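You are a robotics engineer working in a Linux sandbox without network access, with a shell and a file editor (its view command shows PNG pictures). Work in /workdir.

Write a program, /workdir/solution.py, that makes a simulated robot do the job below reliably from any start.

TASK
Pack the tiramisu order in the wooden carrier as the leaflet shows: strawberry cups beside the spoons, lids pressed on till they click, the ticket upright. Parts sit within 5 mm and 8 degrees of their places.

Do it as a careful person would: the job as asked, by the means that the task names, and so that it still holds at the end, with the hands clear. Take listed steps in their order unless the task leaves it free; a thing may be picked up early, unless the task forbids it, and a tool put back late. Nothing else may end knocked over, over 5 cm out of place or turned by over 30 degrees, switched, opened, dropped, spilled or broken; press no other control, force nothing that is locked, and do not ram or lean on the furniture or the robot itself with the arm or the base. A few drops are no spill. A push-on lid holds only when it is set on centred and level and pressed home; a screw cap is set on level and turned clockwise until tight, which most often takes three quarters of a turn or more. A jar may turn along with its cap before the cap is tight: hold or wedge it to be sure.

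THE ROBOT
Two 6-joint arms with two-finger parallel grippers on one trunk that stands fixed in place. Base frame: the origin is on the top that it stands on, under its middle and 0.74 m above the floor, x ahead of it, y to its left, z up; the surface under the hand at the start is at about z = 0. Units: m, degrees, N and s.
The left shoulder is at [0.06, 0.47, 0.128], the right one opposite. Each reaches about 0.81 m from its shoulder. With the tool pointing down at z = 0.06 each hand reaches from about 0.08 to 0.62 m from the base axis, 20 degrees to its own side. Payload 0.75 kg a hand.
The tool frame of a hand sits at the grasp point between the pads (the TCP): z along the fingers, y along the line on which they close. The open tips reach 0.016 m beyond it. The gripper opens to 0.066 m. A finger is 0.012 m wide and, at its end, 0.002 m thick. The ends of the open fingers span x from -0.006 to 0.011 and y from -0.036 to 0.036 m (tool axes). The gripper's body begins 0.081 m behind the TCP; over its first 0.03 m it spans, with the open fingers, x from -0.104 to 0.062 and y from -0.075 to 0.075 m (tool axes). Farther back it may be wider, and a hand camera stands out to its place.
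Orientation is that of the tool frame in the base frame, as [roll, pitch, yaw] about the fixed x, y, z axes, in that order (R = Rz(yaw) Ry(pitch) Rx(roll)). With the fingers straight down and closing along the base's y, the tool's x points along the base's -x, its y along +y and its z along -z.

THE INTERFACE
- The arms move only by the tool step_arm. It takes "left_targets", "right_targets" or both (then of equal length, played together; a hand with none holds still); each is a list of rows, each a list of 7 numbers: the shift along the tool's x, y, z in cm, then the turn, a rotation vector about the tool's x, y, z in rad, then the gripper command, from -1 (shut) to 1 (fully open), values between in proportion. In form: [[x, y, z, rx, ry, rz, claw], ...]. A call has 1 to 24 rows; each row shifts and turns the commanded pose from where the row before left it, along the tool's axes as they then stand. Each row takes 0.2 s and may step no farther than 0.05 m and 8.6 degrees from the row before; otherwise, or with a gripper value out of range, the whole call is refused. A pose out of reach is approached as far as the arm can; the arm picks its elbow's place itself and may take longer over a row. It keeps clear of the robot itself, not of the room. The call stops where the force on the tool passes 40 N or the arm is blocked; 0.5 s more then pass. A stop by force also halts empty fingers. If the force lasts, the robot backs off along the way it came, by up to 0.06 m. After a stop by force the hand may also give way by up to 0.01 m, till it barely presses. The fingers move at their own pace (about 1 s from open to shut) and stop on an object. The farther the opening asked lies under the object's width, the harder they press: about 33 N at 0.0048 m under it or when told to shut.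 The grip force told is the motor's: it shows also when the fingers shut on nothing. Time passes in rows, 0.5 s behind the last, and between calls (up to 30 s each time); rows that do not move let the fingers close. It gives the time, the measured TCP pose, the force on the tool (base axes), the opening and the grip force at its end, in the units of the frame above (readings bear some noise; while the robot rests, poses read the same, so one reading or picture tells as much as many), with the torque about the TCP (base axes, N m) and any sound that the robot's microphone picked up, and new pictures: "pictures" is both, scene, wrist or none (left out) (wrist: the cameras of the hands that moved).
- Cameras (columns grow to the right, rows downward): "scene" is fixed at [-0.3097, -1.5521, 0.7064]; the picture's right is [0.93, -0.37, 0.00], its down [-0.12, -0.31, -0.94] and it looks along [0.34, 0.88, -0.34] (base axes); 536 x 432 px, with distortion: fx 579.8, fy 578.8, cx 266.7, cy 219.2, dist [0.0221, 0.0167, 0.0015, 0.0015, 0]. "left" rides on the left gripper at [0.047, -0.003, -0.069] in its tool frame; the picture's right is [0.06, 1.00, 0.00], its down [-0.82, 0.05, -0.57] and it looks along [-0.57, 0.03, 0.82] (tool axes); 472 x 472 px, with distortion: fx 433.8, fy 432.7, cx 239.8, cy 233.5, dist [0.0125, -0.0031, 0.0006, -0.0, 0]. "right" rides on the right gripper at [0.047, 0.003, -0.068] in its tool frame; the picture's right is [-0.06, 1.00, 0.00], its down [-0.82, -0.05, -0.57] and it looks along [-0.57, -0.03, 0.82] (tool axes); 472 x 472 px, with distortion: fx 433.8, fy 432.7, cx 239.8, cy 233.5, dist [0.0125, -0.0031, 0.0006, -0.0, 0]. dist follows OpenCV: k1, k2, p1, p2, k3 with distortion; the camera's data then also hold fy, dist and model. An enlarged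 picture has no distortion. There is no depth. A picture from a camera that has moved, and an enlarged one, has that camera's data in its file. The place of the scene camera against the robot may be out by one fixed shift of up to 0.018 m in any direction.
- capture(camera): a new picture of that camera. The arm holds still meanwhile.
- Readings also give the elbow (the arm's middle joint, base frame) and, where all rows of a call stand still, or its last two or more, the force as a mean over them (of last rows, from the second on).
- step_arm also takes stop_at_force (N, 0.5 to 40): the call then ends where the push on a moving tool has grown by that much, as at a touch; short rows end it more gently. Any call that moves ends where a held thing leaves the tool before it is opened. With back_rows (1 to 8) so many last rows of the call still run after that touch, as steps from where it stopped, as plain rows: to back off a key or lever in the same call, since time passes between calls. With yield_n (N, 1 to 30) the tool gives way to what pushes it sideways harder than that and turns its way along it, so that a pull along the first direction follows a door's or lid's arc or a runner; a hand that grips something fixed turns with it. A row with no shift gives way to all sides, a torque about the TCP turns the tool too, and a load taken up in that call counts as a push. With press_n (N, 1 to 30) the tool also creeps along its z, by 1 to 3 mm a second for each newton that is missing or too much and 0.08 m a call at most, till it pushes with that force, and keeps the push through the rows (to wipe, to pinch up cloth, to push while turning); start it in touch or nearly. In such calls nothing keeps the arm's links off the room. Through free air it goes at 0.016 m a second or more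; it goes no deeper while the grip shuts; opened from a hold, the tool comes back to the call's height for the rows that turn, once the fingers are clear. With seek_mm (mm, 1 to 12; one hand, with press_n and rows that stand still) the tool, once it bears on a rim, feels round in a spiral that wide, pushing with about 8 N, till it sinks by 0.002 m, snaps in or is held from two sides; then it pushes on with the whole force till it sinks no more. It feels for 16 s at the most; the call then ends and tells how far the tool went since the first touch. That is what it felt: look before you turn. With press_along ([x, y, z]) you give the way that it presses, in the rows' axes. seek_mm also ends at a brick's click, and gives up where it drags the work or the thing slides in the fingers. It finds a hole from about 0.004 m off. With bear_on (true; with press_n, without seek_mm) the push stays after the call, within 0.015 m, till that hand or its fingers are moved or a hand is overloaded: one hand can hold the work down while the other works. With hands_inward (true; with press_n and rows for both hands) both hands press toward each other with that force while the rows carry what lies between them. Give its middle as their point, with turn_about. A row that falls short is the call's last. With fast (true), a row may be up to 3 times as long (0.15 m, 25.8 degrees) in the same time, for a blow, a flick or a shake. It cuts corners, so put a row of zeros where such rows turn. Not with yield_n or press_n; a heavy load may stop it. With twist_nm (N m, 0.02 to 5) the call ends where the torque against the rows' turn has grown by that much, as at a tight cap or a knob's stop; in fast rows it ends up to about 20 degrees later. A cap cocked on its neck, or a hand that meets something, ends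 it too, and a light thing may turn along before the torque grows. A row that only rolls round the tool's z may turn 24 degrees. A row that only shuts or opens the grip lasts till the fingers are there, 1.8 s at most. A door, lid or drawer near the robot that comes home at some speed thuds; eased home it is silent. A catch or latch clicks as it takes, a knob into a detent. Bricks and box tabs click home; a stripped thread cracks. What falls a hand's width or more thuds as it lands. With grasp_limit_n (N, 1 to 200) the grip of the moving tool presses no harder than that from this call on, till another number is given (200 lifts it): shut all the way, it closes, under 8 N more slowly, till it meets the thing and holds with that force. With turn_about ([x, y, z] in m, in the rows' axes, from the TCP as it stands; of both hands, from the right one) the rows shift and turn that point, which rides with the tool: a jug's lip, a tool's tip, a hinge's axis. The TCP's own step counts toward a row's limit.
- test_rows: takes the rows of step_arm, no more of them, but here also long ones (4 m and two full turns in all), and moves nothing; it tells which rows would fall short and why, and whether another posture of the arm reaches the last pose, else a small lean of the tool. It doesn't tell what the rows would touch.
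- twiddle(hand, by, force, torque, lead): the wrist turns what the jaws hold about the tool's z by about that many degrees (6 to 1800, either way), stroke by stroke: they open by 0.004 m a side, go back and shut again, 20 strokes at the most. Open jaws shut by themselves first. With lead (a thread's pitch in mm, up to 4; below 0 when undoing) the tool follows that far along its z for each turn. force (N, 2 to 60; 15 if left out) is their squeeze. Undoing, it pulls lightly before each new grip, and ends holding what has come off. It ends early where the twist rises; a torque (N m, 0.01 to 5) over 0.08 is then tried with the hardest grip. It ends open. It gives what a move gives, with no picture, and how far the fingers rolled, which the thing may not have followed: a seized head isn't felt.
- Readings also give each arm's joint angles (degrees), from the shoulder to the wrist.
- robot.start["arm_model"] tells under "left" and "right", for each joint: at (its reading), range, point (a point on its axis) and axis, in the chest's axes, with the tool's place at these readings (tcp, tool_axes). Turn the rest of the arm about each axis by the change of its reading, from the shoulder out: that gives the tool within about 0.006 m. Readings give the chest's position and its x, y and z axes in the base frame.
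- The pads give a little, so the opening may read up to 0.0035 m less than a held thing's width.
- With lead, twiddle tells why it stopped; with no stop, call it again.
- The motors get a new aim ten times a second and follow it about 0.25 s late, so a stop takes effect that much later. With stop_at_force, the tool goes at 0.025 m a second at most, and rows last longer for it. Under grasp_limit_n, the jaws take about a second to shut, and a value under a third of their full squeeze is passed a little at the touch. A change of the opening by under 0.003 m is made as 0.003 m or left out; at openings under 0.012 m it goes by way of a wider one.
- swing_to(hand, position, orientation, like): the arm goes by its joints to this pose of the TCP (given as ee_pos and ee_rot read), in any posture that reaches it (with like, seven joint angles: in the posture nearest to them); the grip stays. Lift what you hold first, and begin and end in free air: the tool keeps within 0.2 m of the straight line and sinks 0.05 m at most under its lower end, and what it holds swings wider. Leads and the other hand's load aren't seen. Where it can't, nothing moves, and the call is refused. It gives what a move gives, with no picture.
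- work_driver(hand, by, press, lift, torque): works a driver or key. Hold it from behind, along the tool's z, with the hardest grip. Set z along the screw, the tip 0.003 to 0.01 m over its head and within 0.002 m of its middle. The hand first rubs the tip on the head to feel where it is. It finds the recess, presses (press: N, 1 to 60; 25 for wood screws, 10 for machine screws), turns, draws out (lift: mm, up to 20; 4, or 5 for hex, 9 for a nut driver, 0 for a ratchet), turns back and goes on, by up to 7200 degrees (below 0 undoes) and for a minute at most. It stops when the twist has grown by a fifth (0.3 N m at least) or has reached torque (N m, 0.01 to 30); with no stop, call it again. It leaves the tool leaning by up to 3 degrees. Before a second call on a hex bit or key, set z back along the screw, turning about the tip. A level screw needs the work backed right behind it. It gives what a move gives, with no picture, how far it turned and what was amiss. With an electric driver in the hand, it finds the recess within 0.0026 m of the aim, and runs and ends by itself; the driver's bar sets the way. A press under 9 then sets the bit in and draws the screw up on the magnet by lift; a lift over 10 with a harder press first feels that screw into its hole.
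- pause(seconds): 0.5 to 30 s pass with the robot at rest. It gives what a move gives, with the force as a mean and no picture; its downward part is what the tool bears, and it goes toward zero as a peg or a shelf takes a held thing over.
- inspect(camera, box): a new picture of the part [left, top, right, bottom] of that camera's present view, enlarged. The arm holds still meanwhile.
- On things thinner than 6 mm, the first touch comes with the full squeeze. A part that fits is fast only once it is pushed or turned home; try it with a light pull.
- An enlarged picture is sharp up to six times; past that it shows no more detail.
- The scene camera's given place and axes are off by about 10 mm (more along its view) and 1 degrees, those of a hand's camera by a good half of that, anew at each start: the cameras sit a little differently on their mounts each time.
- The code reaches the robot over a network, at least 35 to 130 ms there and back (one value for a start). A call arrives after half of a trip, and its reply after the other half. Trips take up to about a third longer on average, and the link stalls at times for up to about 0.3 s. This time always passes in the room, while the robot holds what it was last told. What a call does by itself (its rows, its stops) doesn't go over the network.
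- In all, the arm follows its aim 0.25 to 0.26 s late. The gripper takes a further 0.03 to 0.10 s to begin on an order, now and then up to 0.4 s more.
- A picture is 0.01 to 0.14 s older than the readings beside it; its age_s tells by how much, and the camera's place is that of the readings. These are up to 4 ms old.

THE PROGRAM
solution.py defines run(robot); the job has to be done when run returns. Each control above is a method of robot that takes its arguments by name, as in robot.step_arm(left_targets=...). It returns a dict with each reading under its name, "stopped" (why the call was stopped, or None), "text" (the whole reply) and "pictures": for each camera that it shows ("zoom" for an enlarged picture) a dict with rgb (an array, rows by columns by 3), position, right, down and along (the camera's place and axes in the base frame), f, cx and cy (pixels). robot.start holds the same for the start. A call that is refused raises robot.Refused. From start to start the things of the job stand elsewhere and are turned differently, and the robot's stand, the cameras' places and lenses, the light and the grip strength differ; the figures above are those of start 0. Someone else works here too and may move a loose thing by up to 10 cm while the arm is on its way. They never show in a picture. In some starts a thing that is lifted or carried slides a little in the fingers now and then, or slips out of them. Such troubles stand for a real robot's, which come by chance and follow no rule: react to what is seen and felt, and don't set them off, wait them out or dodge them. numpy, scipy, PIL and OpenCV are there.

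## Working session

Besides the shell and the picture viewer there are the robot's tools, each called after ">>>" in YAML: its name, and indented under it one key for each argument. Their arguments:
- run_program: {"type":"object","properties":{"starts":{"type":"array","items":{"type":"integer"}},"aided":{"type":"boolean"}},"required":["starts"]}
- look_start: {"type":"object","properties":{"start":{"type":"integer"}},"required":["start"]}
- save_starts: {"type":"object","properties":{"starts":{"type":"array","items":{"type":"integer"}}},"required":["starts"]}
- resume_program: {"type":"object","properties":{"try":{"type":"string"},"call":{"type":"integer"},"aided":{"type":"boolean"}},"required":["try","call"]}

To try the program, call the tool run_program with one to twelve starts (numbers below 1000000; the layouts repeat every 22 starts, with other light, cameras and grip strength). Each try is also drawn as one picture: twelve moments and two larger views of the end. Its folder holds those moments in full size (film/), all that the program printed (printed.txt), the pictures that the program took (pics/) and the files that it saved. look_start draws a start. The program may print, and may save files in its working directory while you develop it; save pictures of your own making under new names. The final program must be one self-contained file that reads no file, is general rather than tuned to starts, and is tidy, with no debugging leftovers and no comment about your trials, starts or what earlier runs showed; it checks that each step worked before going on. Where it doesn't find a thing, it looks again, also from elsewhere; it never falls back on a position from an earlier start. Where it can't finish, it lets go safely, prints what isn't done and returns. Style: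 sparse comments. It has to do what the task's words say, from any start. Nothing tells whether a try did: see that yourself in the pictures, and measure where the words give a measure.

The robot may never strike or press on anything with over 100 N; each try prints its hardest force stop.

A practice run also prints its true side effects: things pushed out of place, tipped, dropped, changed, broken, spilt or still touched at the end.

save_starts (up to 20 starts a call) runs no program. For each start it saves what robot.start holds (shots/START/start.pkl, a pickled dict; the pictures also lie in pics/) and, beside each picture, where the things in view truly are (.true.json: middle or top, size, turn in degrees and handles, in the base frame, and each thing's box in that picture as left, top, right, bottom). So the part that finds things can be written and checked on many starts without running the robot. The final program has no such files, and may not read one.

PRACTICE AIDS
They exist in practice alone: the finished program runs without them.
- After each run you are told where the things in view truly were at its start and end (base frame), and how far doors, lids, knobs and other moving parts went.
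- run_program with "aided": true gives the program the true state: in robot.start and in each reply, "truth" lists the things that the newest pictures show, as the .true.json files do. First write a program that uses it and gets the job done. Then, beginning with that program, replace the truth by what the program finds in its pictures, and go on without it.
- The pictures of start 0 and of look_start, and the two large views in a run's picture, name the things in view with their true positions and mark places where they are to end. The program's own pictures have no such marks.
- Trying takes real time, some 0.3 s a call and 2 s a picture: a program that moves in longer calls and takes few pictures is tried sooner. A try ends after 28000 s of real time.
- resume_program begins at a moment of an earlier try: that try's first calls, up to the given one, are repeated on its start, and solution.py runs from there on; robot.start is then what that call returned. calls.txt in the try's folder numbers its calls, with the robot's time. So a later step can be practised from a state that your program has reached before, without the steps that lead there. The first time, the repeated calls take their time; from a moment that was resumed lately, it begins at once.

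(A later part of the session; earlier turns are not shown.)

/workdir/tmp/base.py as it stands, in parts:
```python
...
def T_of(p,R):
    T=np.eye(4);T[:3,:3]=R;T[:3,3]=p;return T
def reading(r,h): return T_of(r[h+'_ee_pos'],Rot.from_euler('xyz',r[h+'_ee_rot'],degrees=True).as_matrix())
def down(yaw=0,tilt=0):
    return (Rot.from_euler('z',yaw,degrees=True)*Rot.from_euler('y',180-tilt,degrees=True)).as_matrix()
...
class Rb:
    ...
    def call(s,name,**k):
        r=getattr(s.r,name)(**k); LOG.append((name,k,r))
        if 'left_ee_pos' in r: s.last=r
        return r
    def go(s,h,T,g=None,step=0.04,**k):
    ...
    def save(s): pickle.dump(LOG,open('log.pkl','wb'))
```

```bash
cd /workdir; head -72 runs/005_start0/printed.txt | cut -c1-400; cat > tmp/sheet.py <<'E'
import sys,glob
from PIL import Image,ImageDraw
def sheet(files,out='tmp/m.png',cols=4,size=472):
    rows=(len(files)+cols-1)//cols
    W=Image.new('RGB',(size*cols,size*rows))
    for i,f in enumerate(files):
        im=Image.open(f).convert('RGB'); im.thumbnail((size,size)); ImageDraw.Draw(im).text((3,3),f.split('/')[-1],fill=(0,255,0))
        W.paste(im,(size*(i%cols),size*(i//cols)))
    W.save(out)
if __name__=='__main__':
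    sheet(sys.argv[3:],cols=int(sys.argv[1]),size=int(sys.argv[2]))
E
python3 tmp/sheet.py 4 472 $(ls runs/005_start0/pics/*.png | tail -n 16)
```

```text
left t 0.8 cmd [0.3437 0.0879 0.2474] err mm [-0.1  0.   0.1] deg [ 0.1  0.1 -0.1] F [-7.1, 9.9, -6.3] w 0.066 None
t: 0.8
left_ee_pos: [0.3436, 0.0879, 0.2475]
left_ee_rot: [179.3, -0.5, 179.9]
left_wrist_force: [-7.1, 9.9, -6.3]
left_mean force: [-5.26, 6.84, -5.66]
left_moment: [-0.35, -0.17, -0.05]
left_width: 0.066
left_finger_force: 0.0
left_joint angles: [53.4, 27.0, 0.0, 47.7, 0.0, 106.1, 53.3]
left_elbow: [0.173, 0.3179, 0.3679]
right_ee_pos: [0.3902, -0.2896, 0.2426]
right_ee_rot: [-179.7, -0.5, 180.0]
right_wrist_force: [-3.4, -1.1, -2.6]
right_mean force: [-2.33, -0.67, -1.98]
right_moment: [-0.02, -0.22, 0.0]
right_width: 0.066
right_finger_force: 0.0
right_joint angles: [28.7, 3.8, 0.0, 82.6, 0.0, 94.2, 28.6]
right_elbow: [0.1288, -0.432, 0.4229]
left joints allow a turn about the tool's z of: [220.0, -120.0]
chest position: [-0.0001, -0.0, 0.128]
chest axes: [[1.0, 0.0, 0.0], [0.0, 1.0, 0.0], [0.0, 0.0, 1.0]]
dict_keys(['stopped', 'text', 't', 'left_ee_pos', 'left_ee_rot', 'left_wrist_force', 'left_mean force', 'left_moment', 'left_width', 'left_finger_force', 'left_joint angles', 'left_elbow', 'right_ee_pos', 'right_ee_rot', 'right_wrist_force', 'right_mean force', 'right_moment', 'right_width', 'right_finger_force', 'right_joint angles', 'right_elbow', "left joints allow a turn about the tool's z of"
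left t 1.6 cmd [0.3437 0.0879 0.2474] err mm [-0.1  0.   0.2] deg [ 0.1  0.1 -0.1] F [-6.5, 9.3, -7.2] w 0.066 None
left t 2.3 cmd [0.3437 0.0879 0.2474] err mm [0.  0.  0.3] deg [-0.  -0.  -0.1] F [-5.6, 8.0, -6.7] w 0.066 None
left t 3.1 cmd [0.3437 0.0879 0.2474] err mm [0.  0.  0.4] deg [-0.  -0.  -0.1] F [-5.9, 7.3, -5.5] w 0.066 None
right t 4.7 cmd [ 0.25 -0.35  0.3 ] err mm [ 6.5  4.  -1.6] deg [ 0.1 -0.2  0.4] F [8.9, 5.5, 5.4] w 0.066 None
left t 5.9 cmd [0.3  0.05 0.24] err mm [1.  3.4 4.8] deg [-0.1 -0.6  0.2] F [-13.7, 18.4, -10.5] w 0.066 None
left t 6.7 cmd [0.3  0.05 0.24] err mm [0.5 2.6 4.9] deg [-0.1 -0.5  0.1] F [-8.9, 13.5, -6.8] w 0.066 None
left t 7.5 cmd [0.3  0.05 0.24] err mm [0.5 2.6 4.9] deg [-0.1 -0.5  0.1] F [-9.8, 14.3, -6.7] w 0.066 None
left t 8.3 cmd [0.3  0.05 0.24] err mm [0.4 2.5 4.9] deg [-0.2 -0.5  0.2] F [-8.7, 12.7, -6.6] w 0.066 None
left t 9.2 cmd [0.301 0.05  0.24 ] err mm [-0.3  2.2  4.6] deg [-0.1 -0.5  0. ] F [-14.6, 19.0, -10.9] w 0.066 None
left t 10.0 cmd [0.302 0.05  0.24 ] err mm [-0.5  0.9  5.1] deg [-0.1 -0.4  0. ] F [-12.6, 17.9, -9.4] w 0.066 None
left t 10.9 cmd [0.303 0.05  0.24 ] err mm [-0.7 -0.1  4.8] deg [-0.4 -0.5  0. ] F [-2.7, 1.6, 0.2] w 0.066 None
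left t 11.7 cmd [0.304 0.05  0.24 ] err mm [-1.5  0.2  4.3] deg [-0.3 -0.4  0. ] F [-12.5, 16.0, -9.0] w 0.066 None
left t 12.5 cmd [0.305 0.05  0.24 ] err mm [-1.  -1.9  3.7] deg [-0.8 -0.7  0.1] F [-13.9, 16.9, -11.9] w 0.066 None
left t 13.3 cmd [0.306 0.05  0.24 ] err mm [ 0.2 -4.9  2.8] deg [-1.4 -1.   0.3] F [-13.8, 15.5, -12.8] w 0.066 None
left t 14.1 cmd [0.307 0.05  0.24 ] err mm [-0.4 -4.8  2.8] deg [-1.5 -1.   0.3] F [-7.2, 6.8, -6.6] w 0.066 None
left t 14.9 cmd [0.308 0.05  0.24 ] err mm [-1.1 -4.8  2.6] deg [-1.5 -1.   0.3] F [-10.9, 10.0, -9.5] w 0.066 None
left t 15.7 cmd [0.307 0.05  0.24 ] err mm [-0.1 -4.8  2.6] deg [-1.5 -1.   0.3] F [-10.5, 10.5, -10.1] w 0.066 None
left t 16.6 cmd [0.306 0.05  0.24 ] err mm [ 1.  -4.4  2.3] deg [-1.3 -1.   0.4] F [-6.2, 6.2, -6.6] w 0.066 None
left t 17.4 cmd [0.305 0.05  0.24 ] err mm [ 2.  -4.4  2.3] deg [-1.3 -1.   0.4] F [-7.9, 9.0, -9.2] w 0.066 None
left t 18.1 cmd [0.304 0.05  0.24 ] err mm [ 2.1 -3.4 -5.8] deg [0.1 0.1 0.4] F [7.0, -10.9, 2.4] w 0.066 None
left t 18.9 cmd [0.303 0.05  0.24 ] err mm [ 3.  -2.9 -6.7] deg [0.4 0.2 0.4] F [8.9, -12.0, 3.9] w 0.066 None
left t 19.7 cmd [0.302 0.05  0.24 ] err mm [  3.6  -2.2 -13.6] deg [1.4 0.9 0.3] F [16.4, -20.3, 7.4] w 0.066 None
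left t 20.5 cmd [0.301 0.05  0.24 ] err mm [  3.5  -1.9 -12.9] deg [1.4 0.9 0.3] F [16.5, -21.4, 8.5] w 0.066 None
left t 21.3 cmd [0.3  0.05 0.24] err mm [  3.7  -1.5 -11.8] deg [1.4 0.9 0.3] F [16.1, -23.0, 8.7] w 0.066 None
left t 22.1 cmd [0.3   0.05  0.241] err mm [  2.4  -2.  -12.7] deg [1.4 0.8 0.2] F [5.7, -7.3, -1.5] w 0.066 None
left t 22.9 cmd [0.3   0.05  0.242] err mm [ 2.5 -1.4 -8.8] deg [0.9 0.4 0.2] F [-5.3, 6.9, -7.4] w 0.066 None
left t 23.6 cmd [0.3   0.05  0.243] err mm [ 2.2 -0.7 -7.1] deg [0.8 0.3 0.1] F [-5.7, 7.9, -7.8] w 0.066 None
left t 24.4 cmd [0.3   0.05  0.244] err mm [ 2.2 -0.7 -7.7] deg [0.7 0.3 0.1] F [-4.1, 6.8, -8.9] w 0.066 None
left t 25.2 cmd [0.3   0.05  0.245] err mm [ 1.7 -1.1 -5.1] deg [0.3 0.  0.2] F [-7.7, 11.7, -9.8] w 0.066 None
left t 26.1 cmd [0.3   0.05  0.246] err mm [ 1.6 -1.8 -2.3] deg [-0.5 -0.4  0.3] F [-10.8, 13.5, -12.4] w 0.066 None
left t 26.9 cmd [0.3   0.05  0.247] err mm [ 1.9 -2.4 -1.5] deg [-0.8 -0.6  0.4] F [-12.0, 14.3, -13.4] w 0.066 None
left t 27.8 cmd [0.3   0.05  0.248] err mm [ 1.6 -2.8 -2.1] deg [-0.8 -0.5  0.5] F [4.1, -5.7, 1.1] w 0.066 None
left t 28.6 cmd [0.3   0.05  0.247] err mm [ 0.6 -1.5 -8.2] deg [0.5 0.4 0.1] F [11.8, -15.9, 7.3] w 0.066 None
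left t 29.3 cmd [0.3   0.05  0.246] err mm [ 1.  -1.5 -5.9] deg [0.2 0.2 0.1] F [7.4, -9.4, 4.4] w 0.066 None
left t 30.1 cmd [0.3   0.05  0.245] err mm [ 1.  -1.5 -4.8] deg [0.2 0.2 0.1] F [5.9, -7.8, 3.0] w 0.066 None
left t 30.9 cmd [0.3   0.05  0.244] err mm [ 1.2 -1.9 -8.3] deg [0.7 0.5 0.2] F [13.1, -16.2, 7.6] w 0.066 None
left t 31.7 cmd [0.3   0.05  0.243] err mm [ 1.2 -1.8 -7.4] deg [0.7 0.5 0.2] F [-3.7, 4.4, -6.4] w 0.066 None
left t 32.5 cmd [0.3   0.05  0.242] err mm [  1.7  -2.5 -12.8] deg [1.  0.7 0.1] F [17.0, -22.5, 8.8] w 0.066 None
left t 33.2 cmd [0.3   0.05  0.241] err mm [  1.5  -2.2 -12.1] deg [1.  0.7 0.1] F [17.4, -22.3, 9.4] w 0.066 None
left t 34.0 cmd [0.3  0.05 0.24] err mm [  1.6  -2.4 -12.4] deg [1.  0.7 0.1] F [17.2, -22.7, 9.3] w 0.066 None
taken dict_keys(['stopped', 'text', 'taken', 'truth', 'pictures'])
left t 35.3 cmd [0.26 0.05 0.22] err mm [  1.4  -2.8 -10.2] deg [ 1.1  0.7 -0.2] F [8.9, -19.6, 7.3] w 0.066 None
left t 37.7 cmd [0.3  0.12 0.2 ] err mm [ 1.3 -4.7 -7.4] deg [0.5 0.4 0.1] F [9.7, -15.8, 2.6] w 0.066 None
left t 39.3 cmd [0.3  0.16 0.16] err mm [-0.6 -1.6 -5.8] deg [1.  0.5 0.1] F [8.7, -12.8, 2.2] w 0.066 None
left t 40.5 cmd [0.33 0.05 0.14] err mm [2.8 2.4 4. ] deg [-0.2 -0.4 -0.1] F [-10.0, 15.1, -5.2] w 0.066 None
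left t 42.1 cmd [0.3 0.1 0.2] err mm [ 4.7 -3.6 -7.9] deg [0.7 0.6 0.5] F [9.8, -15.5, 2.1] w 0.066 None
left t 46.1 cmd [0.25 0.31 0.22] err mm [ 3.1  0.3 -2. ] deg [-0.2  0.6 -0.7] F [9.1, -6.2, 4.7] w 0.066 None
left t 48.5 cmd [0.25 0.4  0.15] err mm [ 1.7 -1.4  0.2] deg [-0.4  0.6 -0. ] F [8.6, -3.8, 3.3] w 0.066 None
```

View /workdir/tmp/m.png

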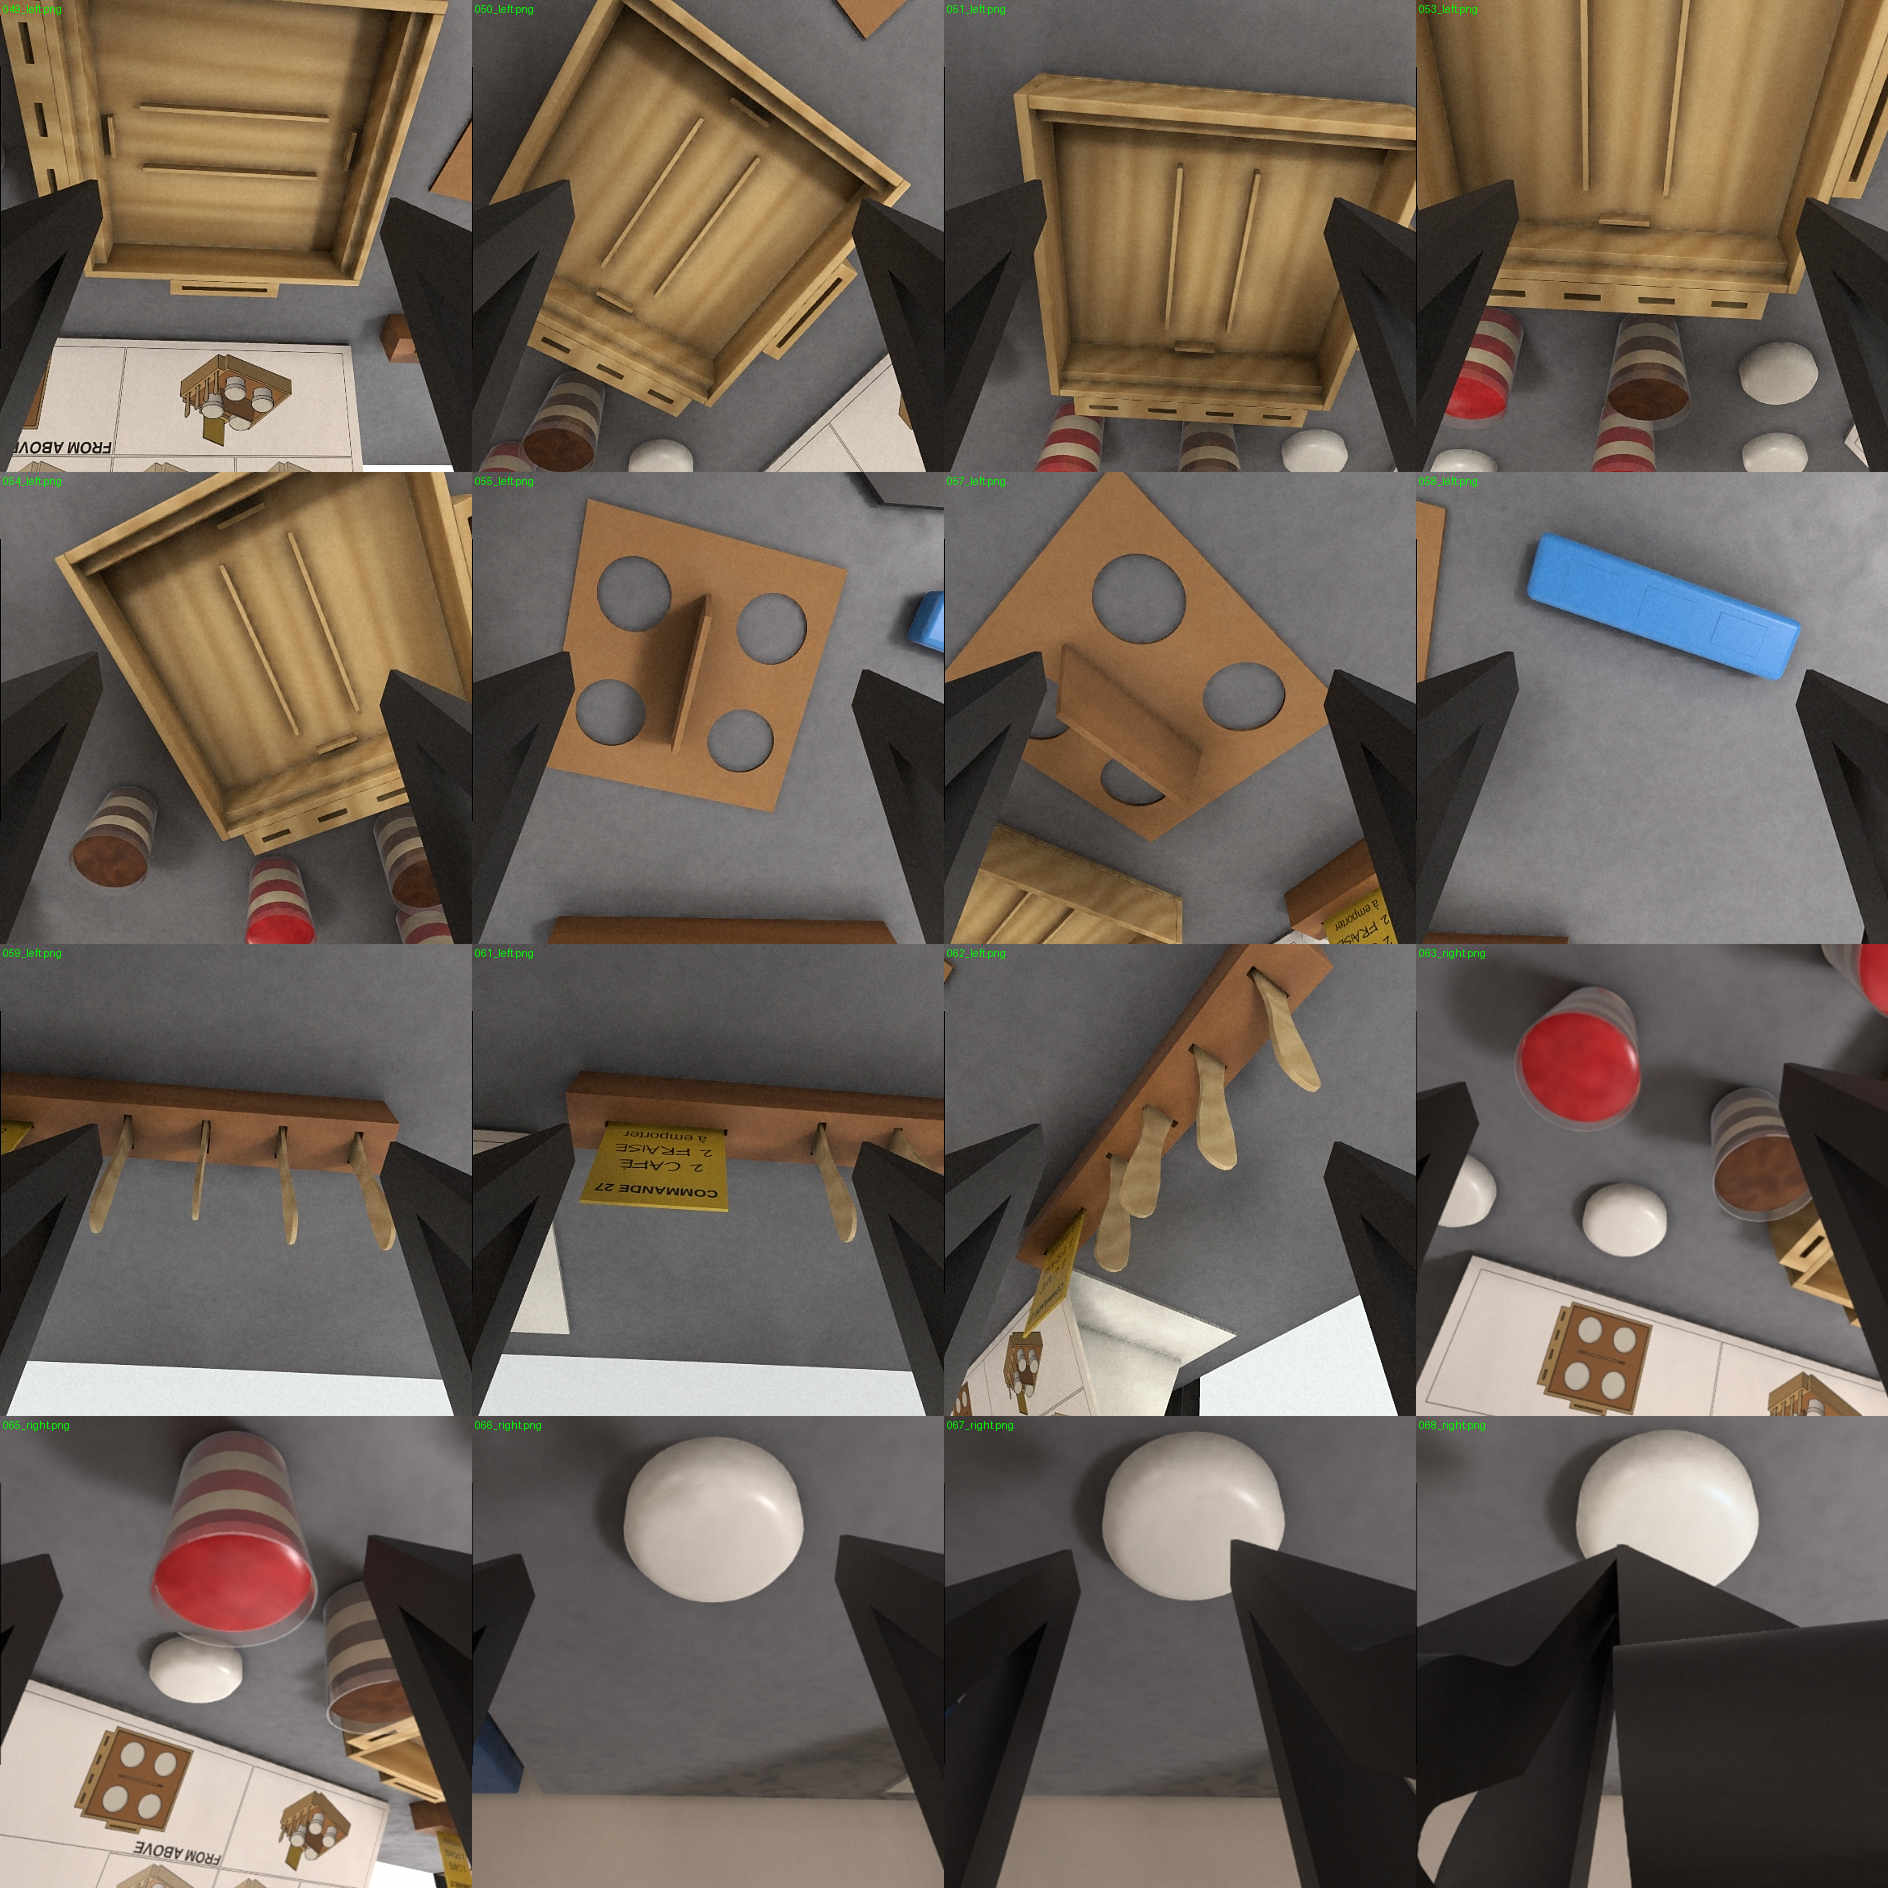

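```bash
cd /workdir; cat > tmp/kin.py <<'E'
import numpy as np
from scipy.spatial.transform import Rotation as Rot
def rotm(v):
    a=np.linalg.norm(v)
    if a<1e-12: return np.eye(3)
    x,y,z=v/a; K=np.array([[0,-z,y],[z,0,-x],[-y,x,0]])
    return np.eye(3)+np.sin(a)*K+(1-np.cos(a))*K@K
class Kin:
    def __init__(s,start,h):
        m=start['arm_model'][h]; idx=[0,1,3,4,5,6]
        c=np.array(start['chest position'])
        s.q0=np.radians(np.array(m['at'])[idx]); s.p=np.array(m['point'])[idx]+[0,0,0.128]; s.a=np.array(m['axis'])[idx]
        s.a/=np.linalg.norm(s.a,axis=1)[:,None]
        s.lim=np.radians(np.array(m['range'])[idx])
        s.T0=np.eye(4); s.T0[:3,3]=np.array(m['tcp'])+[0,0,0.128]; s.T0[:3,:3]=Rot.from_matrix(np.array(m['tool_axes']).T).as_matrix()
    def fk(s,q,jac=False):
        T=np.eye(4); P=[];A=[]
        for i in range(6):
            P.append(T[:3,:3]@s.p[i]+T[:3,3]); A.append(T[:3,:3]@s.a[i])
            R=rotm(s.a[i]*(q[i]-s.q0[i])); M=np.eye(4); M[:3,:3]=R; M[:3,3]=s.p[i]-R@s.p[i]; T=T@M
        T=T@s.T0
        if not jac: return T
        P=np.array(P);A=np.array(A)
        return T,np.vstack([np.cross(A,T[:3,3]-P).T,A.T])
    def ik(s,T,q):
        q=q.copy()
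        for _ in range(30):
            F,J=s.fk(q,True)
            e=np.r_[T[:3,3]-F[:3,3],Rot.from_matrix(T[:3,:3]@F[:3,:3].T).as_rotvec()]
            if np.abs(e).max()<1e-6: break
            d=np.linalg.solve(J.T@J+1e-6*np.eye(6),J.T@e); q+=d*min(1,0.3/np.abs(d).max())
        return q
def jq(r,h): return np.radians(np.array(r[h+'_joint angles'])[[0,1,3,4,5,6]])
E
cat > tmp/an1.py <<'E'
import sys; sys.path.insert(0,'tmp')
from kin import *; from base import *
np.set_printoptions(precision=2,suppress=True,linewidth=200,floatmode='fixed',sign=' ')
L=pickle.load(open(sys.argv[1]+'/log.pkl','rb'))
st=L[0][2]; h=sys.argv[2]; K=Kin(st,h); C=reading(st,h); qp=jq(st,h)
for n,k,r in L[1:]:
    if h+'_targets' not in k: continue
    for row in k[h+'_targets']:
        C=C@T_of(np.array(row[:3])/100,rotm(np.array(row[3:6])))
    q=jq(r,h); qc=K.ik(C,q); M=reading(r,h); qm=K.ik(M,q); F,J=K.fk(q,True)
    tau=J.T@np.r_[r[h+'_wrist_force'],r[h+'_moment']]
    print(r['t'],'dqc',np.degrees(qc-qp),'err',np.degrees(q-qc),'tau',tau,'fkerr',(F[:3,3]-M[:3,3])*1000); qp=qc
E
python3 tmp/an1.py runs/005_start0 left
```

```text
0.8 dqc [ 0.01 -0.06  0.16 -0.00 -0.06  0.07] err [-0.01  0.06 -0.16  0.00  0.16 -0.07] tau [-0.05  1.16  2.89  0.04  2.03 -0.05] fkerr [ 0.12  0.11  0.17]
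1.6 dqc [ 0.00  0.00  0.00  0.00  0.00  0.00] err [-0.01  0.06 -0.16  0.00  0.16 -0.07] tau [-0.13  1.70  3.06  0.03  1.88 -0.03] fkerr [ 0.12  0.11  0.07]
2.3 dqc [ 0.00  0.00  0.00  0.00  0.00  0.00] err [-0.01  0.06 -0.16  0.00  0.16 -0.07] tau [-0.12  1.68  2.75 -0.01  1.59 -0.01] fkerr [ 0.02  0.11 -0.03]
3.1 dqc [ 0.00  0.00 -0.00 -0.00  0.00  0.00] err [-0.01  0.06 -0.26  0.00  0.16 -0.07] tau [ 0.22  1.20  2.41  0.11  1.57 -0.04] fkerr [ 0.14 -0.05  0.37]
5.9 dqc [  0.29  14.85 -22.34  19.31  17.38   9.47] err [-0.10 -0.99  0.78 -0.61 -0.12 -0.23] tau [ 1.18  2.05  3.84 -0.12  3.83  0.03] fkerr [-0.32 -0.15 -0.32]
6.7 dqc [-0.00  0.00 -0.00  0.00  0.00  0.00] err [-0.10 -0.79  0.28 -0.31  0.08 -0.13] tau [ 0.42  1.19  2.57 -0.20  2.80  0.01] fkerr [-0.25  0.04  0.35]
7.5 dqc [ 0.00  0.00 -0.00  0.00  0.00  0.00] err [-0.10 -0.69  0.28 -0.31  0.08 -0.13] tau [ 0.57  1.02  2.64 -0.13  3.00  0.04] fkerr [-0.12 -0.13 -0.49]
8.3 dqc [ 0.00  0.00  0.00  0.00  0.00  0.00] err [-0.10 -0.69  0.28 -0.31  0.08 -0.13] tau [ 0.49  1.19  2.47 -0.19  2.62  0.05] fkerr [-0.02 -0.03 -0.49]
9.2 dqc [-0.09  0.43 -0.80  0.07  0.38  0.06] err [-0.02 -0.82  0.48 -0.37 -0.01 -0.09] tau [ 1.39  2.04  3.84 -0.01  3.90  0.02] fkerr [ 0.02  0.12 -0.06]
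10.0 dqc [-0.09  0.45 -0.86  0.07  0.41  0.07] err [ 0.07  0.13 -1.46 -0.05  0.89  0.44] tau [ 0.84  1.57  3.17 -0.10  3.59  0.01] fkerr [-0.08  0.06  0.20]
10.9 dqc [-0.09  0.48 -0.92  0.08  0.44  0.08] err [ 0.16  0.15 -1.34 -0.03  0.65  0.35] tau [ 0.58 -0.81 -0.25  0.19  0.11  0.06] fkerr [-0.30  0.05 -0.26]
11.7 dqc [-0.09  0.53 -1.00  0.09  0.48  0.10] err [ 0.15 -0.48 -0.14 -0.12  0.07  0.15] tau [ 1.19  1.45  2.82  0.03  3.11  0.02] fkerr [ 0.13  0.19  0.21]
12.5 dqc [-0.09  0.58 -1.11  0.11  0.53  0.13] err [ 0.24 -0.46 -0.03 -0.23 -0.56  0.12] tau [ 1.28  1.97  2.81 -0.01  2.52  0.07] fkerr [ 0.13  0.15 -0.22]
13.3 dqc [-0.09  0.65 -1.26  0.13  0.60  0.16] err [ 0.32 -0.31 -0.27 -0.17 -1.26  0.06] tau [ 1.27  1.41  1.73  0.07  1.05  0.01] fkerr [-0.54  0.07  0.15]
14.1 dqc [-0.09  0.77 -1.49  0.17  0.71  0.22] err [ 0.31 -0.97  1.02 -0.33 -1.97 -0.15] tau [ 0.67 -0.13 -0.13  0.14 -0.69  0.00] fkerr [ 0.04  0.08  0.12]
14.9 dqc [-0.09  0.98 -1.93  0.23  0.91  0.32] err [ 0.40 -1.96  3.05 -0.56 -2.88 -0.47] tau [ 1.37  0.65  0.73  0.29  0.00  0.04] fkerr [-0.32  0.15 -0.09]
15.7 dqc [ 0.09 -0.98  1.93 -0.23 -0.91 -0.32] err [ 0.31 -0.97  1.02 -0.33 -1.97 -0.15] tau [ 1.14  0.95  0.91  0.12  0.11  0.01] fkerr [-0.26  0.08  0.32]
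16.6 dqc [ 0.09 -0.77  1.49 -0.17 -0.71 -0.22] err [ 0.22 -0.21 -0.37 -0.17 -1.26  0.06] tau [ 0.38  0.08 -0.11  0.04 -0.81  0.03] fkerr [-0.42 -0.25  0.21]
17.4 dqc [ 0.09 -0.65  1.26 -0.13 -0.60 -0.16] err [ 0.14  0.54 -1.63 -0.03 -0.66  0.22] tau [ 0.42  0.88  0.59 -0.07 -0.33  0.01] fkerr [-0.30 -0.41 -0.65]
18.1 dqc [ 0.09 -0.58  1.11 -0.11 -0.53 -0.13] err [ 0.05  1.32 -1.34  0.08  0.07  0.45] tau [-0.44 -0.33 -1.92  0.03 -3.04 -0.03] fkerr [-0.35  0.10  0.15]
18.9 dqc [ 0.09 -0.52  1.00 -0.09 -0.48 -0.10] err [-0.04  1.85 -2.04  0.17  0.55  0.55] tau [-1.00 -0.78 -2.32 -0.08 -3.26  0.01] fkerr [-0.45 -0.13 -0.16]
19.7 dqc [ 0.09 -0.48  0.92 -0.08 -0.44 -0.08] err [-0.13  2.33 -1.46  0.05  0.68  0.44] tau [-1.85 -0.65 -3.20 -0.28 -4.35  0.01] fkerr [-0.19 -0.07  0.32]
20.5 dqc [ 0.09 -0.45  0.86 -0.07 -0.41 -0.07] err [-0.12  2.18 -1.22  0.03  0.69  0.41] tau [-1.62 -1.10 -3.61 -0.14 -4.52 -0.03] fkerr [-0.45  0.04 -0.09]
21.3 dqc [ 0.09 -0.43  0.80 -0.07 -0.38 -0.06] err [-0.20  2.31 -1.62  0.09  0.98  0.47] tau [-1.03 -1.00 -3.70  0.09 -4.70 -0.05] fkerr [-0.11  0.17 -0.34]
22.1 dqc [-0.00  0.30 -0.78  0.10  0.45  0.19] err [-0.10  1.90 -0.74 -0.01  0.43  0.18] tau [-0.62  1.62 -0.38 -0.29 -1.87 -0.02] fkerr [ 0.42  0.18 -0.06]
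22.9 dqc [-0.00  0.33 -0.83  0.11  0.47  0.20] err [-0.10  1.48 -0.81 -0.12  0.35  0.17] tau [ 0.43  2.27  1.93 -0.25  1.02  0.02] fkerr [ 0.29  0.05 -0.22]
23.6 dqc [-0.00  0.36 -0.89  0.12  0.50  0.22] err [-0.10  1.02 -0.32 -0.15  0.15  0.06] tau [ 0.37  2.38  2.14 -0.28  1.29  0.02] fkerr [ 0.09 -0.08 -0.19]
24.4 dqc [-0.00  0.40 -0.97  0.13  0.54  0.23] err [-0.10  0.62  0.55 -0.28 -0.28 -0.18] tau [-0.07  3.04  2.20 -0.47  0.84  0.04] fkerr [ 0.01  0.13 -0.13]
25.2 dqc [-0.00  0.45 -1.06  0.15  0.58  0.26] err [-0.00  0.08  0.91 -0.33 -0.77 -0.24] tau [ 0.17  2.38  2.39 -0.35  1.62  0.01] fkerr [-0.25 -0.20  0.09]
26.1 dqc [-0.00  0.51 -1.20  0.17  0.65  0.29] err [-0.00 -0.54  1.41 -0.40 -1.41 -0.43] tau [ 0.74  2.38  2.32 -0.19  1.26  0.05] fkerr [-0.06 -0.07  0.06]
26.9 dqc [-0.00  0.61 -1.40  0.20  0.74  0.34] err [-0.00 -1.15  2.41 -0.51 -2.15 -0.57] tau [ 0.93  2.26  2.19 -0.13  1.06  0.04] fkerr [-0.35  0.07 -0.03]
27.8 dqc [-0.00  0.79 -1.76  0.26  0.91  0.43] err [-0.00 -1.74  3.77 -0.57 -2.96 -0.80] tau [-0.68 -0.75 -1.70 -0.05 -2.45 -0.03] fkerr [-0.20 -0.13 -0.26]
28.6 dqc [ 0.00 -0.79  1.76 -0.26 -0.91 -0.43] err [-0.00 -0.95  3.61 -0.51 -2.05 -0.77] tau [-1.11 -1.13 -2.78 -0.05 -3.41  0.01] fkerr [ 0.27  0.20  0.17]
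29.3 dqc [ 0.00 -0.61  1.40 -0.20 -0.74 -0.34] err [-0.00 -0.34  2.01 -0.30 -1.31 -0.43] tau [-0.83 -0.74 -1.73 -0.03 -2.12 -0.02] fkerr [ 0.01  0.02 -0.32]
30.1 dqc [ 0.00 -0.51  1.20 -0.17 -0.65 -0.29] err [-0.00  0.18  0.81 -0.13 -0.67 -0.14] tau [-0.55 -0.23 -1.19 -0.03 -1.67 -0.03] fkerr [ 0.01  0.02 -0.42]
30.9 dqc [ 0.00 -0.45  1.07 -0.15 -0.58 -0.26] err [-0.00  0.62  0.65 -0.08 -0.48  0.02] tau [-1.54 -1.08 -2.83 -0.18 -3.39  0.02] fkerr [ 0.02  0.13  0.12]
31.7 dqc [ 0.00 -0.40  0.97 -0.13 -0.54 -0.23] err [-0.00  1.02 -0.22  0.05 -0.05  0.16] tau [ 0.44  2.35  1.75 -0.12  0.74  0.01] fkerr [ 0.09 -0.19 -0.24]
32.5 dqc [ 0.00 -0.36  0.89 -0.12 -0.50 -0.22] err [-0.00  0.98  0.99 -0.12 -0.75 -0.23] tau [-1.58 -1.06 -3.85 -0.11 -4.75 -0.06] fkerr [ 0.09 -0.12  0.00]
33.2 dqc [ 0.00 -0.33  0.83 -0.11 -0.47 -0.20] err [-0.00  0.90  0.96 -0.11 -0.67 -0.12] tau [-1.83 -1.27 -3.99 -0.14 -4.68 -0.02] fkerr [ 0.08 -0.09  0.06]
34.0 dqc [ 0.00 -0.30  0.78 -0.10 -0.45 -0.19] err [-0.00  1.11  0.68 -0.11 -0.52 -0.13] tau [-1.65 -1.25 -4.05 -0.07 -4.74 -0.02] fkerr [ 0.16  0.02 -0.12]
35.3 dqc [ 10.82 -19.84  35.67 -19.27 -26.46   1.65] err [-0.12  1.55 -0.49  0.16  0.24 -0.28] tau [ 0.25 -1.34 -5.48  0.21 -3.95 -0.06] fkerr [ 0.27  0.33  0.16]
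37.7 dqc [ -8.63  -1.84   7.25  -0.77   4.58 -68.71] err [ 0.10  1.58 -0.95  0.13  0.05  0.33] tau [ 0.38 -0.22 -4.54  0.16 -3.84  0.00] fkerr [ 0.40 -0.01  0.00]
39.3 dqc [ -3.64 -12.72  25.31   0.70 -22.58 -33.55] err [ 0.34  1.20 -0.36 -0.17  0.33  0.38] tau [ 0.34 -0.11 -4.33  0.13 -2.72  0.01] fkerr [-0.15 -0.34 -0.59]
40.5 dqc [  5.01  22.19 -29.59   0.00   7.40   5.01] err [-0.37 -0.39 -0.17 -0.17  0.23 -0.43] tau [ 0.05  1.95  5.13 -0.04  3.27  0.00] fkerr [ 0.24 -0.12  0.30]
42.1 dqc [  3.64  -9.75   4.69  -8.64  10.14 -26.95] err [-0.40  1.96 -1.37  0.17  0.39  0.02] tau [ 0.17 -0.16 -4.50 -0.14 -3.98  0.02] fkerr [ 0.11  0.21 -0.50]
46.1 dqc [-29.14 -30.12  36.41  19.30   5.62  92.10] err [-0.46  0.78 -0.27  0.07  0.18 -1.28] tau [-0.17  0.16 -3.16  0.23 -1.48 -0.00] fkerr [-0.49  0.19  0.02]
48.5 dqc [-11.53 -17.88  26.54 -10.66 -25.66 -72.18] err [-0.44  0.76 -0.51  0.63  0.23 -0.50] tau [ 0.06 -0.11 -3.14  0.24 -1.51  0.06] fkerr [-0.09  0.18 -0.27]
50.9 dqc [-32.40  15.45 -16.39  -4.14  20.52  27.81] err [-0.54 -0.09  0.57  0.87 -0.78 -1.51] tau [ 0.00  0.60  3.63  0.25  1.04 -0.03] fkerr [ 0.08  0.02  0.09]
52.8 dqc [ 22.33  20.90 -22.72   4.18 -17.74  22.12] err [-0.17 -0.69  0.70  1.30  0.46 -0.73] tau [-0.56  0.95  4.35 -0.28  2.90 -0.05] fkerr [-0.08 -0.41  0.21]
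54.0 dqc [ 15.80   7.15 -10.04   0.01   2.88  15.79] err [-0.37 -0.84  1.34  0.98 -0.73 -0.82] tau [-0.01  1.24  4.65 -0.01  2.54 -0.02] fkerr [-0.09 -0.29 -0.46]
56.5 dqc [-27.40  -5.85   8.86   9.05  -7.66 -89.49] err [-0.17  0.80  0.48  0.84 -0.16 -0.23] tau [ 0.31  0.31 -1.00  0.09 -0.90 -0.01] fkerr [ 0.14 -0.20  0.02]
```

```bash
cd /workdir; cat tmp/base.py tmp/kin.py > solution.py; cat >> solution.py <<'E'
def run(robot):
    b=Rb(robot)
    try:
        h='left'; K=Kin(robot.start,h)
        b.go('right',T_of([0.25,-0.35,0.3],down(0,-20)))
        r=b.go(h,T_of([0.30,0.10,0.15],down(-57,15)))
        q=K.ik(b.cmd[h],jq(r,h))
        b.call('pause',seconds=3)
        b.call('step_arm',left_targets=[[0,0,0,0,0,0,1]]*20)
        for j in (0,1,2,4):
            for s in [1]*8+[-1]*14+[1]*6:
                q[j]+=np.radians(0.25*s)
                b.go(h,K.fk(q))
        b.call('step_arm',left_targets=[[0,0,0,0,0,0,1]]*20)
    finally: b.save()
E
cat > tmp/an1.py <<'E'
import sys; sys.path.insert(0,'tmp')
from kin import *; from base import *
np.set_printoptions(precision=2,suppress=True,linewidth=200,floatmode='fixed',sign=' ')
L=pickle.load(open(sys.argv[1]+'/log.pkl','rb'))
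st=L[0][2]; h=sys.argv[2]; K=Kin(st,h); C=reading(st,h); q0=None
for n,k,r in L[1:]:
    if h+'_targets' not in k and n!='pause': continue
    for row in k.get(h+'_targets',[]):
        C=C@T_of(np.array(row[:3])/100,rotm(np.array(row[3:6])))
    q=jq(r,h); qc=K.ik(C,q); M=reading(r,h)
    if q0 is None: q0=qc
    print(r['t'],'c',np.degrees(qc-q0)[[0,1,2,4]],'q',np.degrees(q-q0).round(1),'F',np.array(r[h+'_wrist_force']).round(0).astype(int), ((M[:3,3]-C[:3,3])*1000).round(1))
E
```

```text
(no output)
```

>>> run_program:
  starts: [0]

```text
start 0: the program ran to its end; ended at 105 s after 117 calls; force stops 0; side effects: none; picture: runs/006_start0/film.png
truly, at the start (base frame, m): wooden dessert carrier middle [0.331, 0.049, 0.02], turned -90.0 degrees; ice pack middle [0.249, 0.537, 0.012], turned -105.0 degrees; card pot holder middle [0.279, 0.31, 0.029], turned 170.0 degrees; coffee tiramisu cup middle [0.163, -0.015, 0.03], turned 14.0 degrees; strawberry tiramisu cup middle [0.238, -0.121, 0.03], turned 66.0 degrees; coffee tiramisu cup middle [0.345, -0.115, 0.03], turned -39.0 degrees; strawberry tiramisu cup middle [0.335, -0.212, 0.03], turned -148.0 degrees; wooden dessert spoon middle [0.502, 0.465, 0.053], turned -90.0 degrees; wooden dessert spoon middle [0.502, 0.425, 0.053], turned -90.0 degrees; wooden dessert spoon middle [0.497, 0.385, 0.053], turned -90.0 degrees; wooden dessert spoon middle [0.502, 0.345, 0.053], turned -90.0 degrees; order ticket middle [0.501, 0.265, 0.049], turned -90.0 degrees; domed lid middle [0.193, -0.303, 0.008], turned 133.0 degrees; domed lid middle [0.433, -0.426, 0.008], turned -30.0 degrees; domed lid middle [0.444, -0.147, 0.008], turned -82.0 degrees; domed lid middle [0.469, -0.259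, 0.008], turned -108.0 degrees
truly, at the end (base frame, m): wooden dessert carrier middle [0.331, 0.049, 0.02], turned -90.0 degrees; ice pack middle [0.249, 0.537, 0.012], turned -105.0 degrees; card pot holder middle [0.279, 0.31, 0.029], turned 170.0 degrees; coffee tiramisu cup middle [0.163, -0.015, 0.03], turned 14.0 degrees; strawberry tiramisu cup middle [0.238, -0.121, 0.03], turned 66.0 degrees; coffee tiramisu cup middle [0.345, -0.115, 0.03], turned -39.0 degrees; strawberry tiramisu cup middle [0.335, -0.212, 0.03], turned -148.0 degrees; wooden dessert spoon middle [0.502, 0.465, 0.053], turned -90.0 degrees; wooden dessert spoon middle [0.502, 0.425, 0.053], turned -90.0 degrees; wooden dessert spoon middle [0.497, 0.385, 0.053], turned -90.0 degrees; wooden dessert spoon middle [0.502, 0.345, 0.053], turned -90.0 degrees; order ticket middle [0.501, 0.265, 0.049], turned -90.0 degrees; domed lid middle [0.193, -0.303, 0.008], turned 133.0 degrees; domed lid middle [0.433, -0.426, 0.008], turned -30.0 degrees; domed lid middle [0.444, -0.147, 0.008], turned -82.0 degrees; domed lid middle [0.469, -0.259, 0.008], turned -108.0 degrees
r mm [0.4 0.2 2.4] deg [-0.2 -0.3 -0.1] F [-0.4, 2.2, -1.3] w 0.066 None
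left t 84.6 cmd [0.2963 0.1057 0.1483] err mm [ 0.7 -0.3  2.5] deg [-0.4 -0.4 -0.1] F [1.7, -1.5, 1.8] w 0.066 None
left t 85.3 cmd [0.2968 0.105  0.1485] err mm [0.1 0.4 2.3] deg [-0.2 -0.2 -0.1] F [-2.7, 6.2, -2.3] w 0.066 None
left t 86.1 cmd [0.2972 0.1043 0.1487] err mm [-0.4  0.5  2.2] deg [-0.2 -0.  -0.1] F [-0.7, -0.4, 2.5] w 0.066 None
left t 86.9 cmd [0.2977 0.1035 0.1489] err mm [-0.6  1.3  2.1] deg [ 0.   0.  -0.1] F [-4.8, 8.8, -3.0] w 0.066 None
left t 87.7 cmd [0.2982 0.1028 0.1491] err mm [-0.1  0.4  2.4] deg [-0.2 -0.1 -0.1] F [1.2, -2.0, 2.9] w 0.066 None
left t 88.5 cmd [0.2986 0.1021 0.1493] err mm [-0.5  1.1  2.2] deg [ 0.   0.  -0.1] F [-2.4, 3.9, -0.9] w 0.066 None
left t 89.3 cmd [0.2991 0.1014 0.1496] err mm [-0.9  1.7  2. ] deg [ 0.2  0.1 -0.1] F [-5.3, 6.9, -3.1] w 0.066 None
left t 90.1 cmd [0.2995 0.1007 0.1498] err mm [-0.5  0.9  2.2] deg [ 0.   0.  -0.1] F [-2.0, 3.5, -0.2] w 0.066 None
left t 90.9 cmd [0.3  0.1  0.15] err mm [-0.9  1.4  2.1] deg [ 0.2  0.1 -0.1] F [-4.5, 7.6, -1.3] w 0.066 None
left t 91.7 cmd [0.3005 0.0993 0.1502] err mm [-0.2  0.3  2.2] deg [-0.1 -0.1 -0.1] F [0.7, -0.3, 3.4] w 0.066 None
left t 92.5 cmd [0.3009 0.0986 0.1505] err mm [-0.6  0.9  1.9] deg [ 0.1  0.1 -0.1] F [-2.9, 5.6, -2.9] w 0.066 None
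left t 93.2 cmd [0.3014 0.0979 0.1507] err mm [ 0.1 -0.4  2.7] deg [-0.2 -0.3 -0.1] F [1.3, -1.1, 2.8] w 0.066 None
left t 94.1 cmd [0.3018 0.0972 0.1509] err mm [-0.4  0.2  2.5] deg [-0.  -0.1 -0.2] F [-0.7, 2.2, 0.7] w 0.066 None
left t 94.9 cmd [0.3023 0.0965 0.1512] err mm [-0.9  0.7  2.4] deg [ 0.1 -0.1 -0.2] F [-6.1, 10.3, -3.6] w 0.066 None
left t 95.6 cmd [0.3027 0.0958 0.1514] err mm [-1.2  0.9  2.4] deg [ 0.   0.1 -0.1] F [-2.5, 2.8, 0.5] w 0.066 None
left t 96.4 cmd [0.3023 0.0965 0.1512] err mm [0.3 0.1 2.8] deg [-0.3 -0.1 -0.1] F [0.0, 1.8, 2.8] w 0.066 None
left t 97.2 cmd [0.3018 0.0972 0.1509] err mm [ 0.9 -0.5  3.1] deg [-0.5 -0.2 -0.1] F [3.0, -4.8, 4.9] w 0.066 None
left t 98.0 cmd [0.3014 0.0979 0.1507] err mm [ 1.1 -1.1  2.9] deg [-0.6 -0.3 -0.1] F [-0.2, -0.5, 1.6] w 0.066 None
left t 98.8 cmd [0.3009 0.0986 0.1505] err mm [ 1.6 -0.6  2.6] deg [-0.5 -0.5 -0.2] F [2.3, -2.3, 0.5] w 0.066 None
left t 99.5 cmd [0.3005 0.0993 0.1502] err mm [ 1.8 -1.   2.6] deg [-0.7 -0.5 -0.2] F [1.8, -2.1, 0.5] w 0.066 None
left t 100.3 cmd [0.3  0.1  0.15] err mm [0.6 0.5 2. ] deg [-0.1 -0.2 -0.2] F [-4.7, 7.0, -3.6] w 0.066 None
```

```bash
cd /workdir; cat > tmp/plot.py <<'E'
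import numpy as np, cv2
def plot(series,w=900,h=260,title=''):
    im=np.full((h,w,3),255,np.uint8)
    xs=np.concatenate([np.asarray(s[0],float) for s in series]); ys=np.concatenate([np.asarray(s[1],float) for s in series])
    x0,x1,y0,y1=xs.min(),xs.max(),ys.min(),ys.max()+1e-9
    cols=[(200,0,0),(0,0,220),(0,150,0),(0,140,255),(150,0,150),(100,100,100)]
    P=lambda x,y:(int(45+(x-x0)/(x1-x0+1e-12)*(w-55)),int(h-15-(y-y0)/(y1-y0)*(h-30)))
    for y in np.linspace(y0,y1,5):
        cv2.line(im,P(x0,y),P(x1,y),(225,225,225)); cv2.putText(im,'%.2f'%y,(0,P(x0,y)[1]),0,0.38,(0,0,0))
    for x in np.linspace(x0,x1,5): cv2.putText(im,'%.3g'%x,(P(x,y0)[0]-20,h-2),0,0.38,(0,0,0))
    for s,c in zip(series,cols):
        pts=[P(x,y) for x,y in zip(s[0],s[1])]
        if len(s)<3: cv2.polylines(im,[np.array(pts)],False,c,1,cv2.LINE_AA)
        for p in pts: cv2.circle(im,p,2,c,-1)
    cv2.putText(im,title,(60,12),0,0.5,(0,0,0))
    return im
E
cat > tmp/an2.py <<'E'
import sys; sys.path.insert(0,'tmp')
from kin import *; from base import *; from plot import *
L=pickle.load(open(sys.argv[1]+'/log.pkl','rb'))
st=L[0][2]; h=sys.argv[2]; K=Kin(st,h); C=reading(st,h); Q=[];QC=[];Fs=[];E=[]
for n,k,r in L[1:]:
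    if h+'_targets' not in k and n!='pause': continue
    for row in k.get(h+'_targets',[]):
        C=C@T_of(np.array(row[:3])/100,rotm(np.array(row[3:6])))
    q=jq(r,h); qc=K.ik(C,q); Q.append(q);QC.append(qc);Fs.append(r[h+'_wrist_force']);E.append(reading(r,h)[:3,3]-C[:3,3])
Q=np.degrees(Q[1:]);QC=np.degrees(QC[1:]);t=np.arange(len(Q));Fs=np.array(Fs[1:]);E=np.array(E[1:])*1000
ims=[plot([(t,QC[:,j]-QC[0,j]),(t,Q[:,j]-QC[0,j])],1400,200,f'joint {j}') for j in range(6)]
ims.append(plot([(t,Fs[:,j]) for j in range(3)],1400,200,'F'))
cv2.imwrite('tmp/m.png',np.vstack(ims))
E
python3 tmp/an2.py runs/006_start0 left
```

```text
(no output)
```

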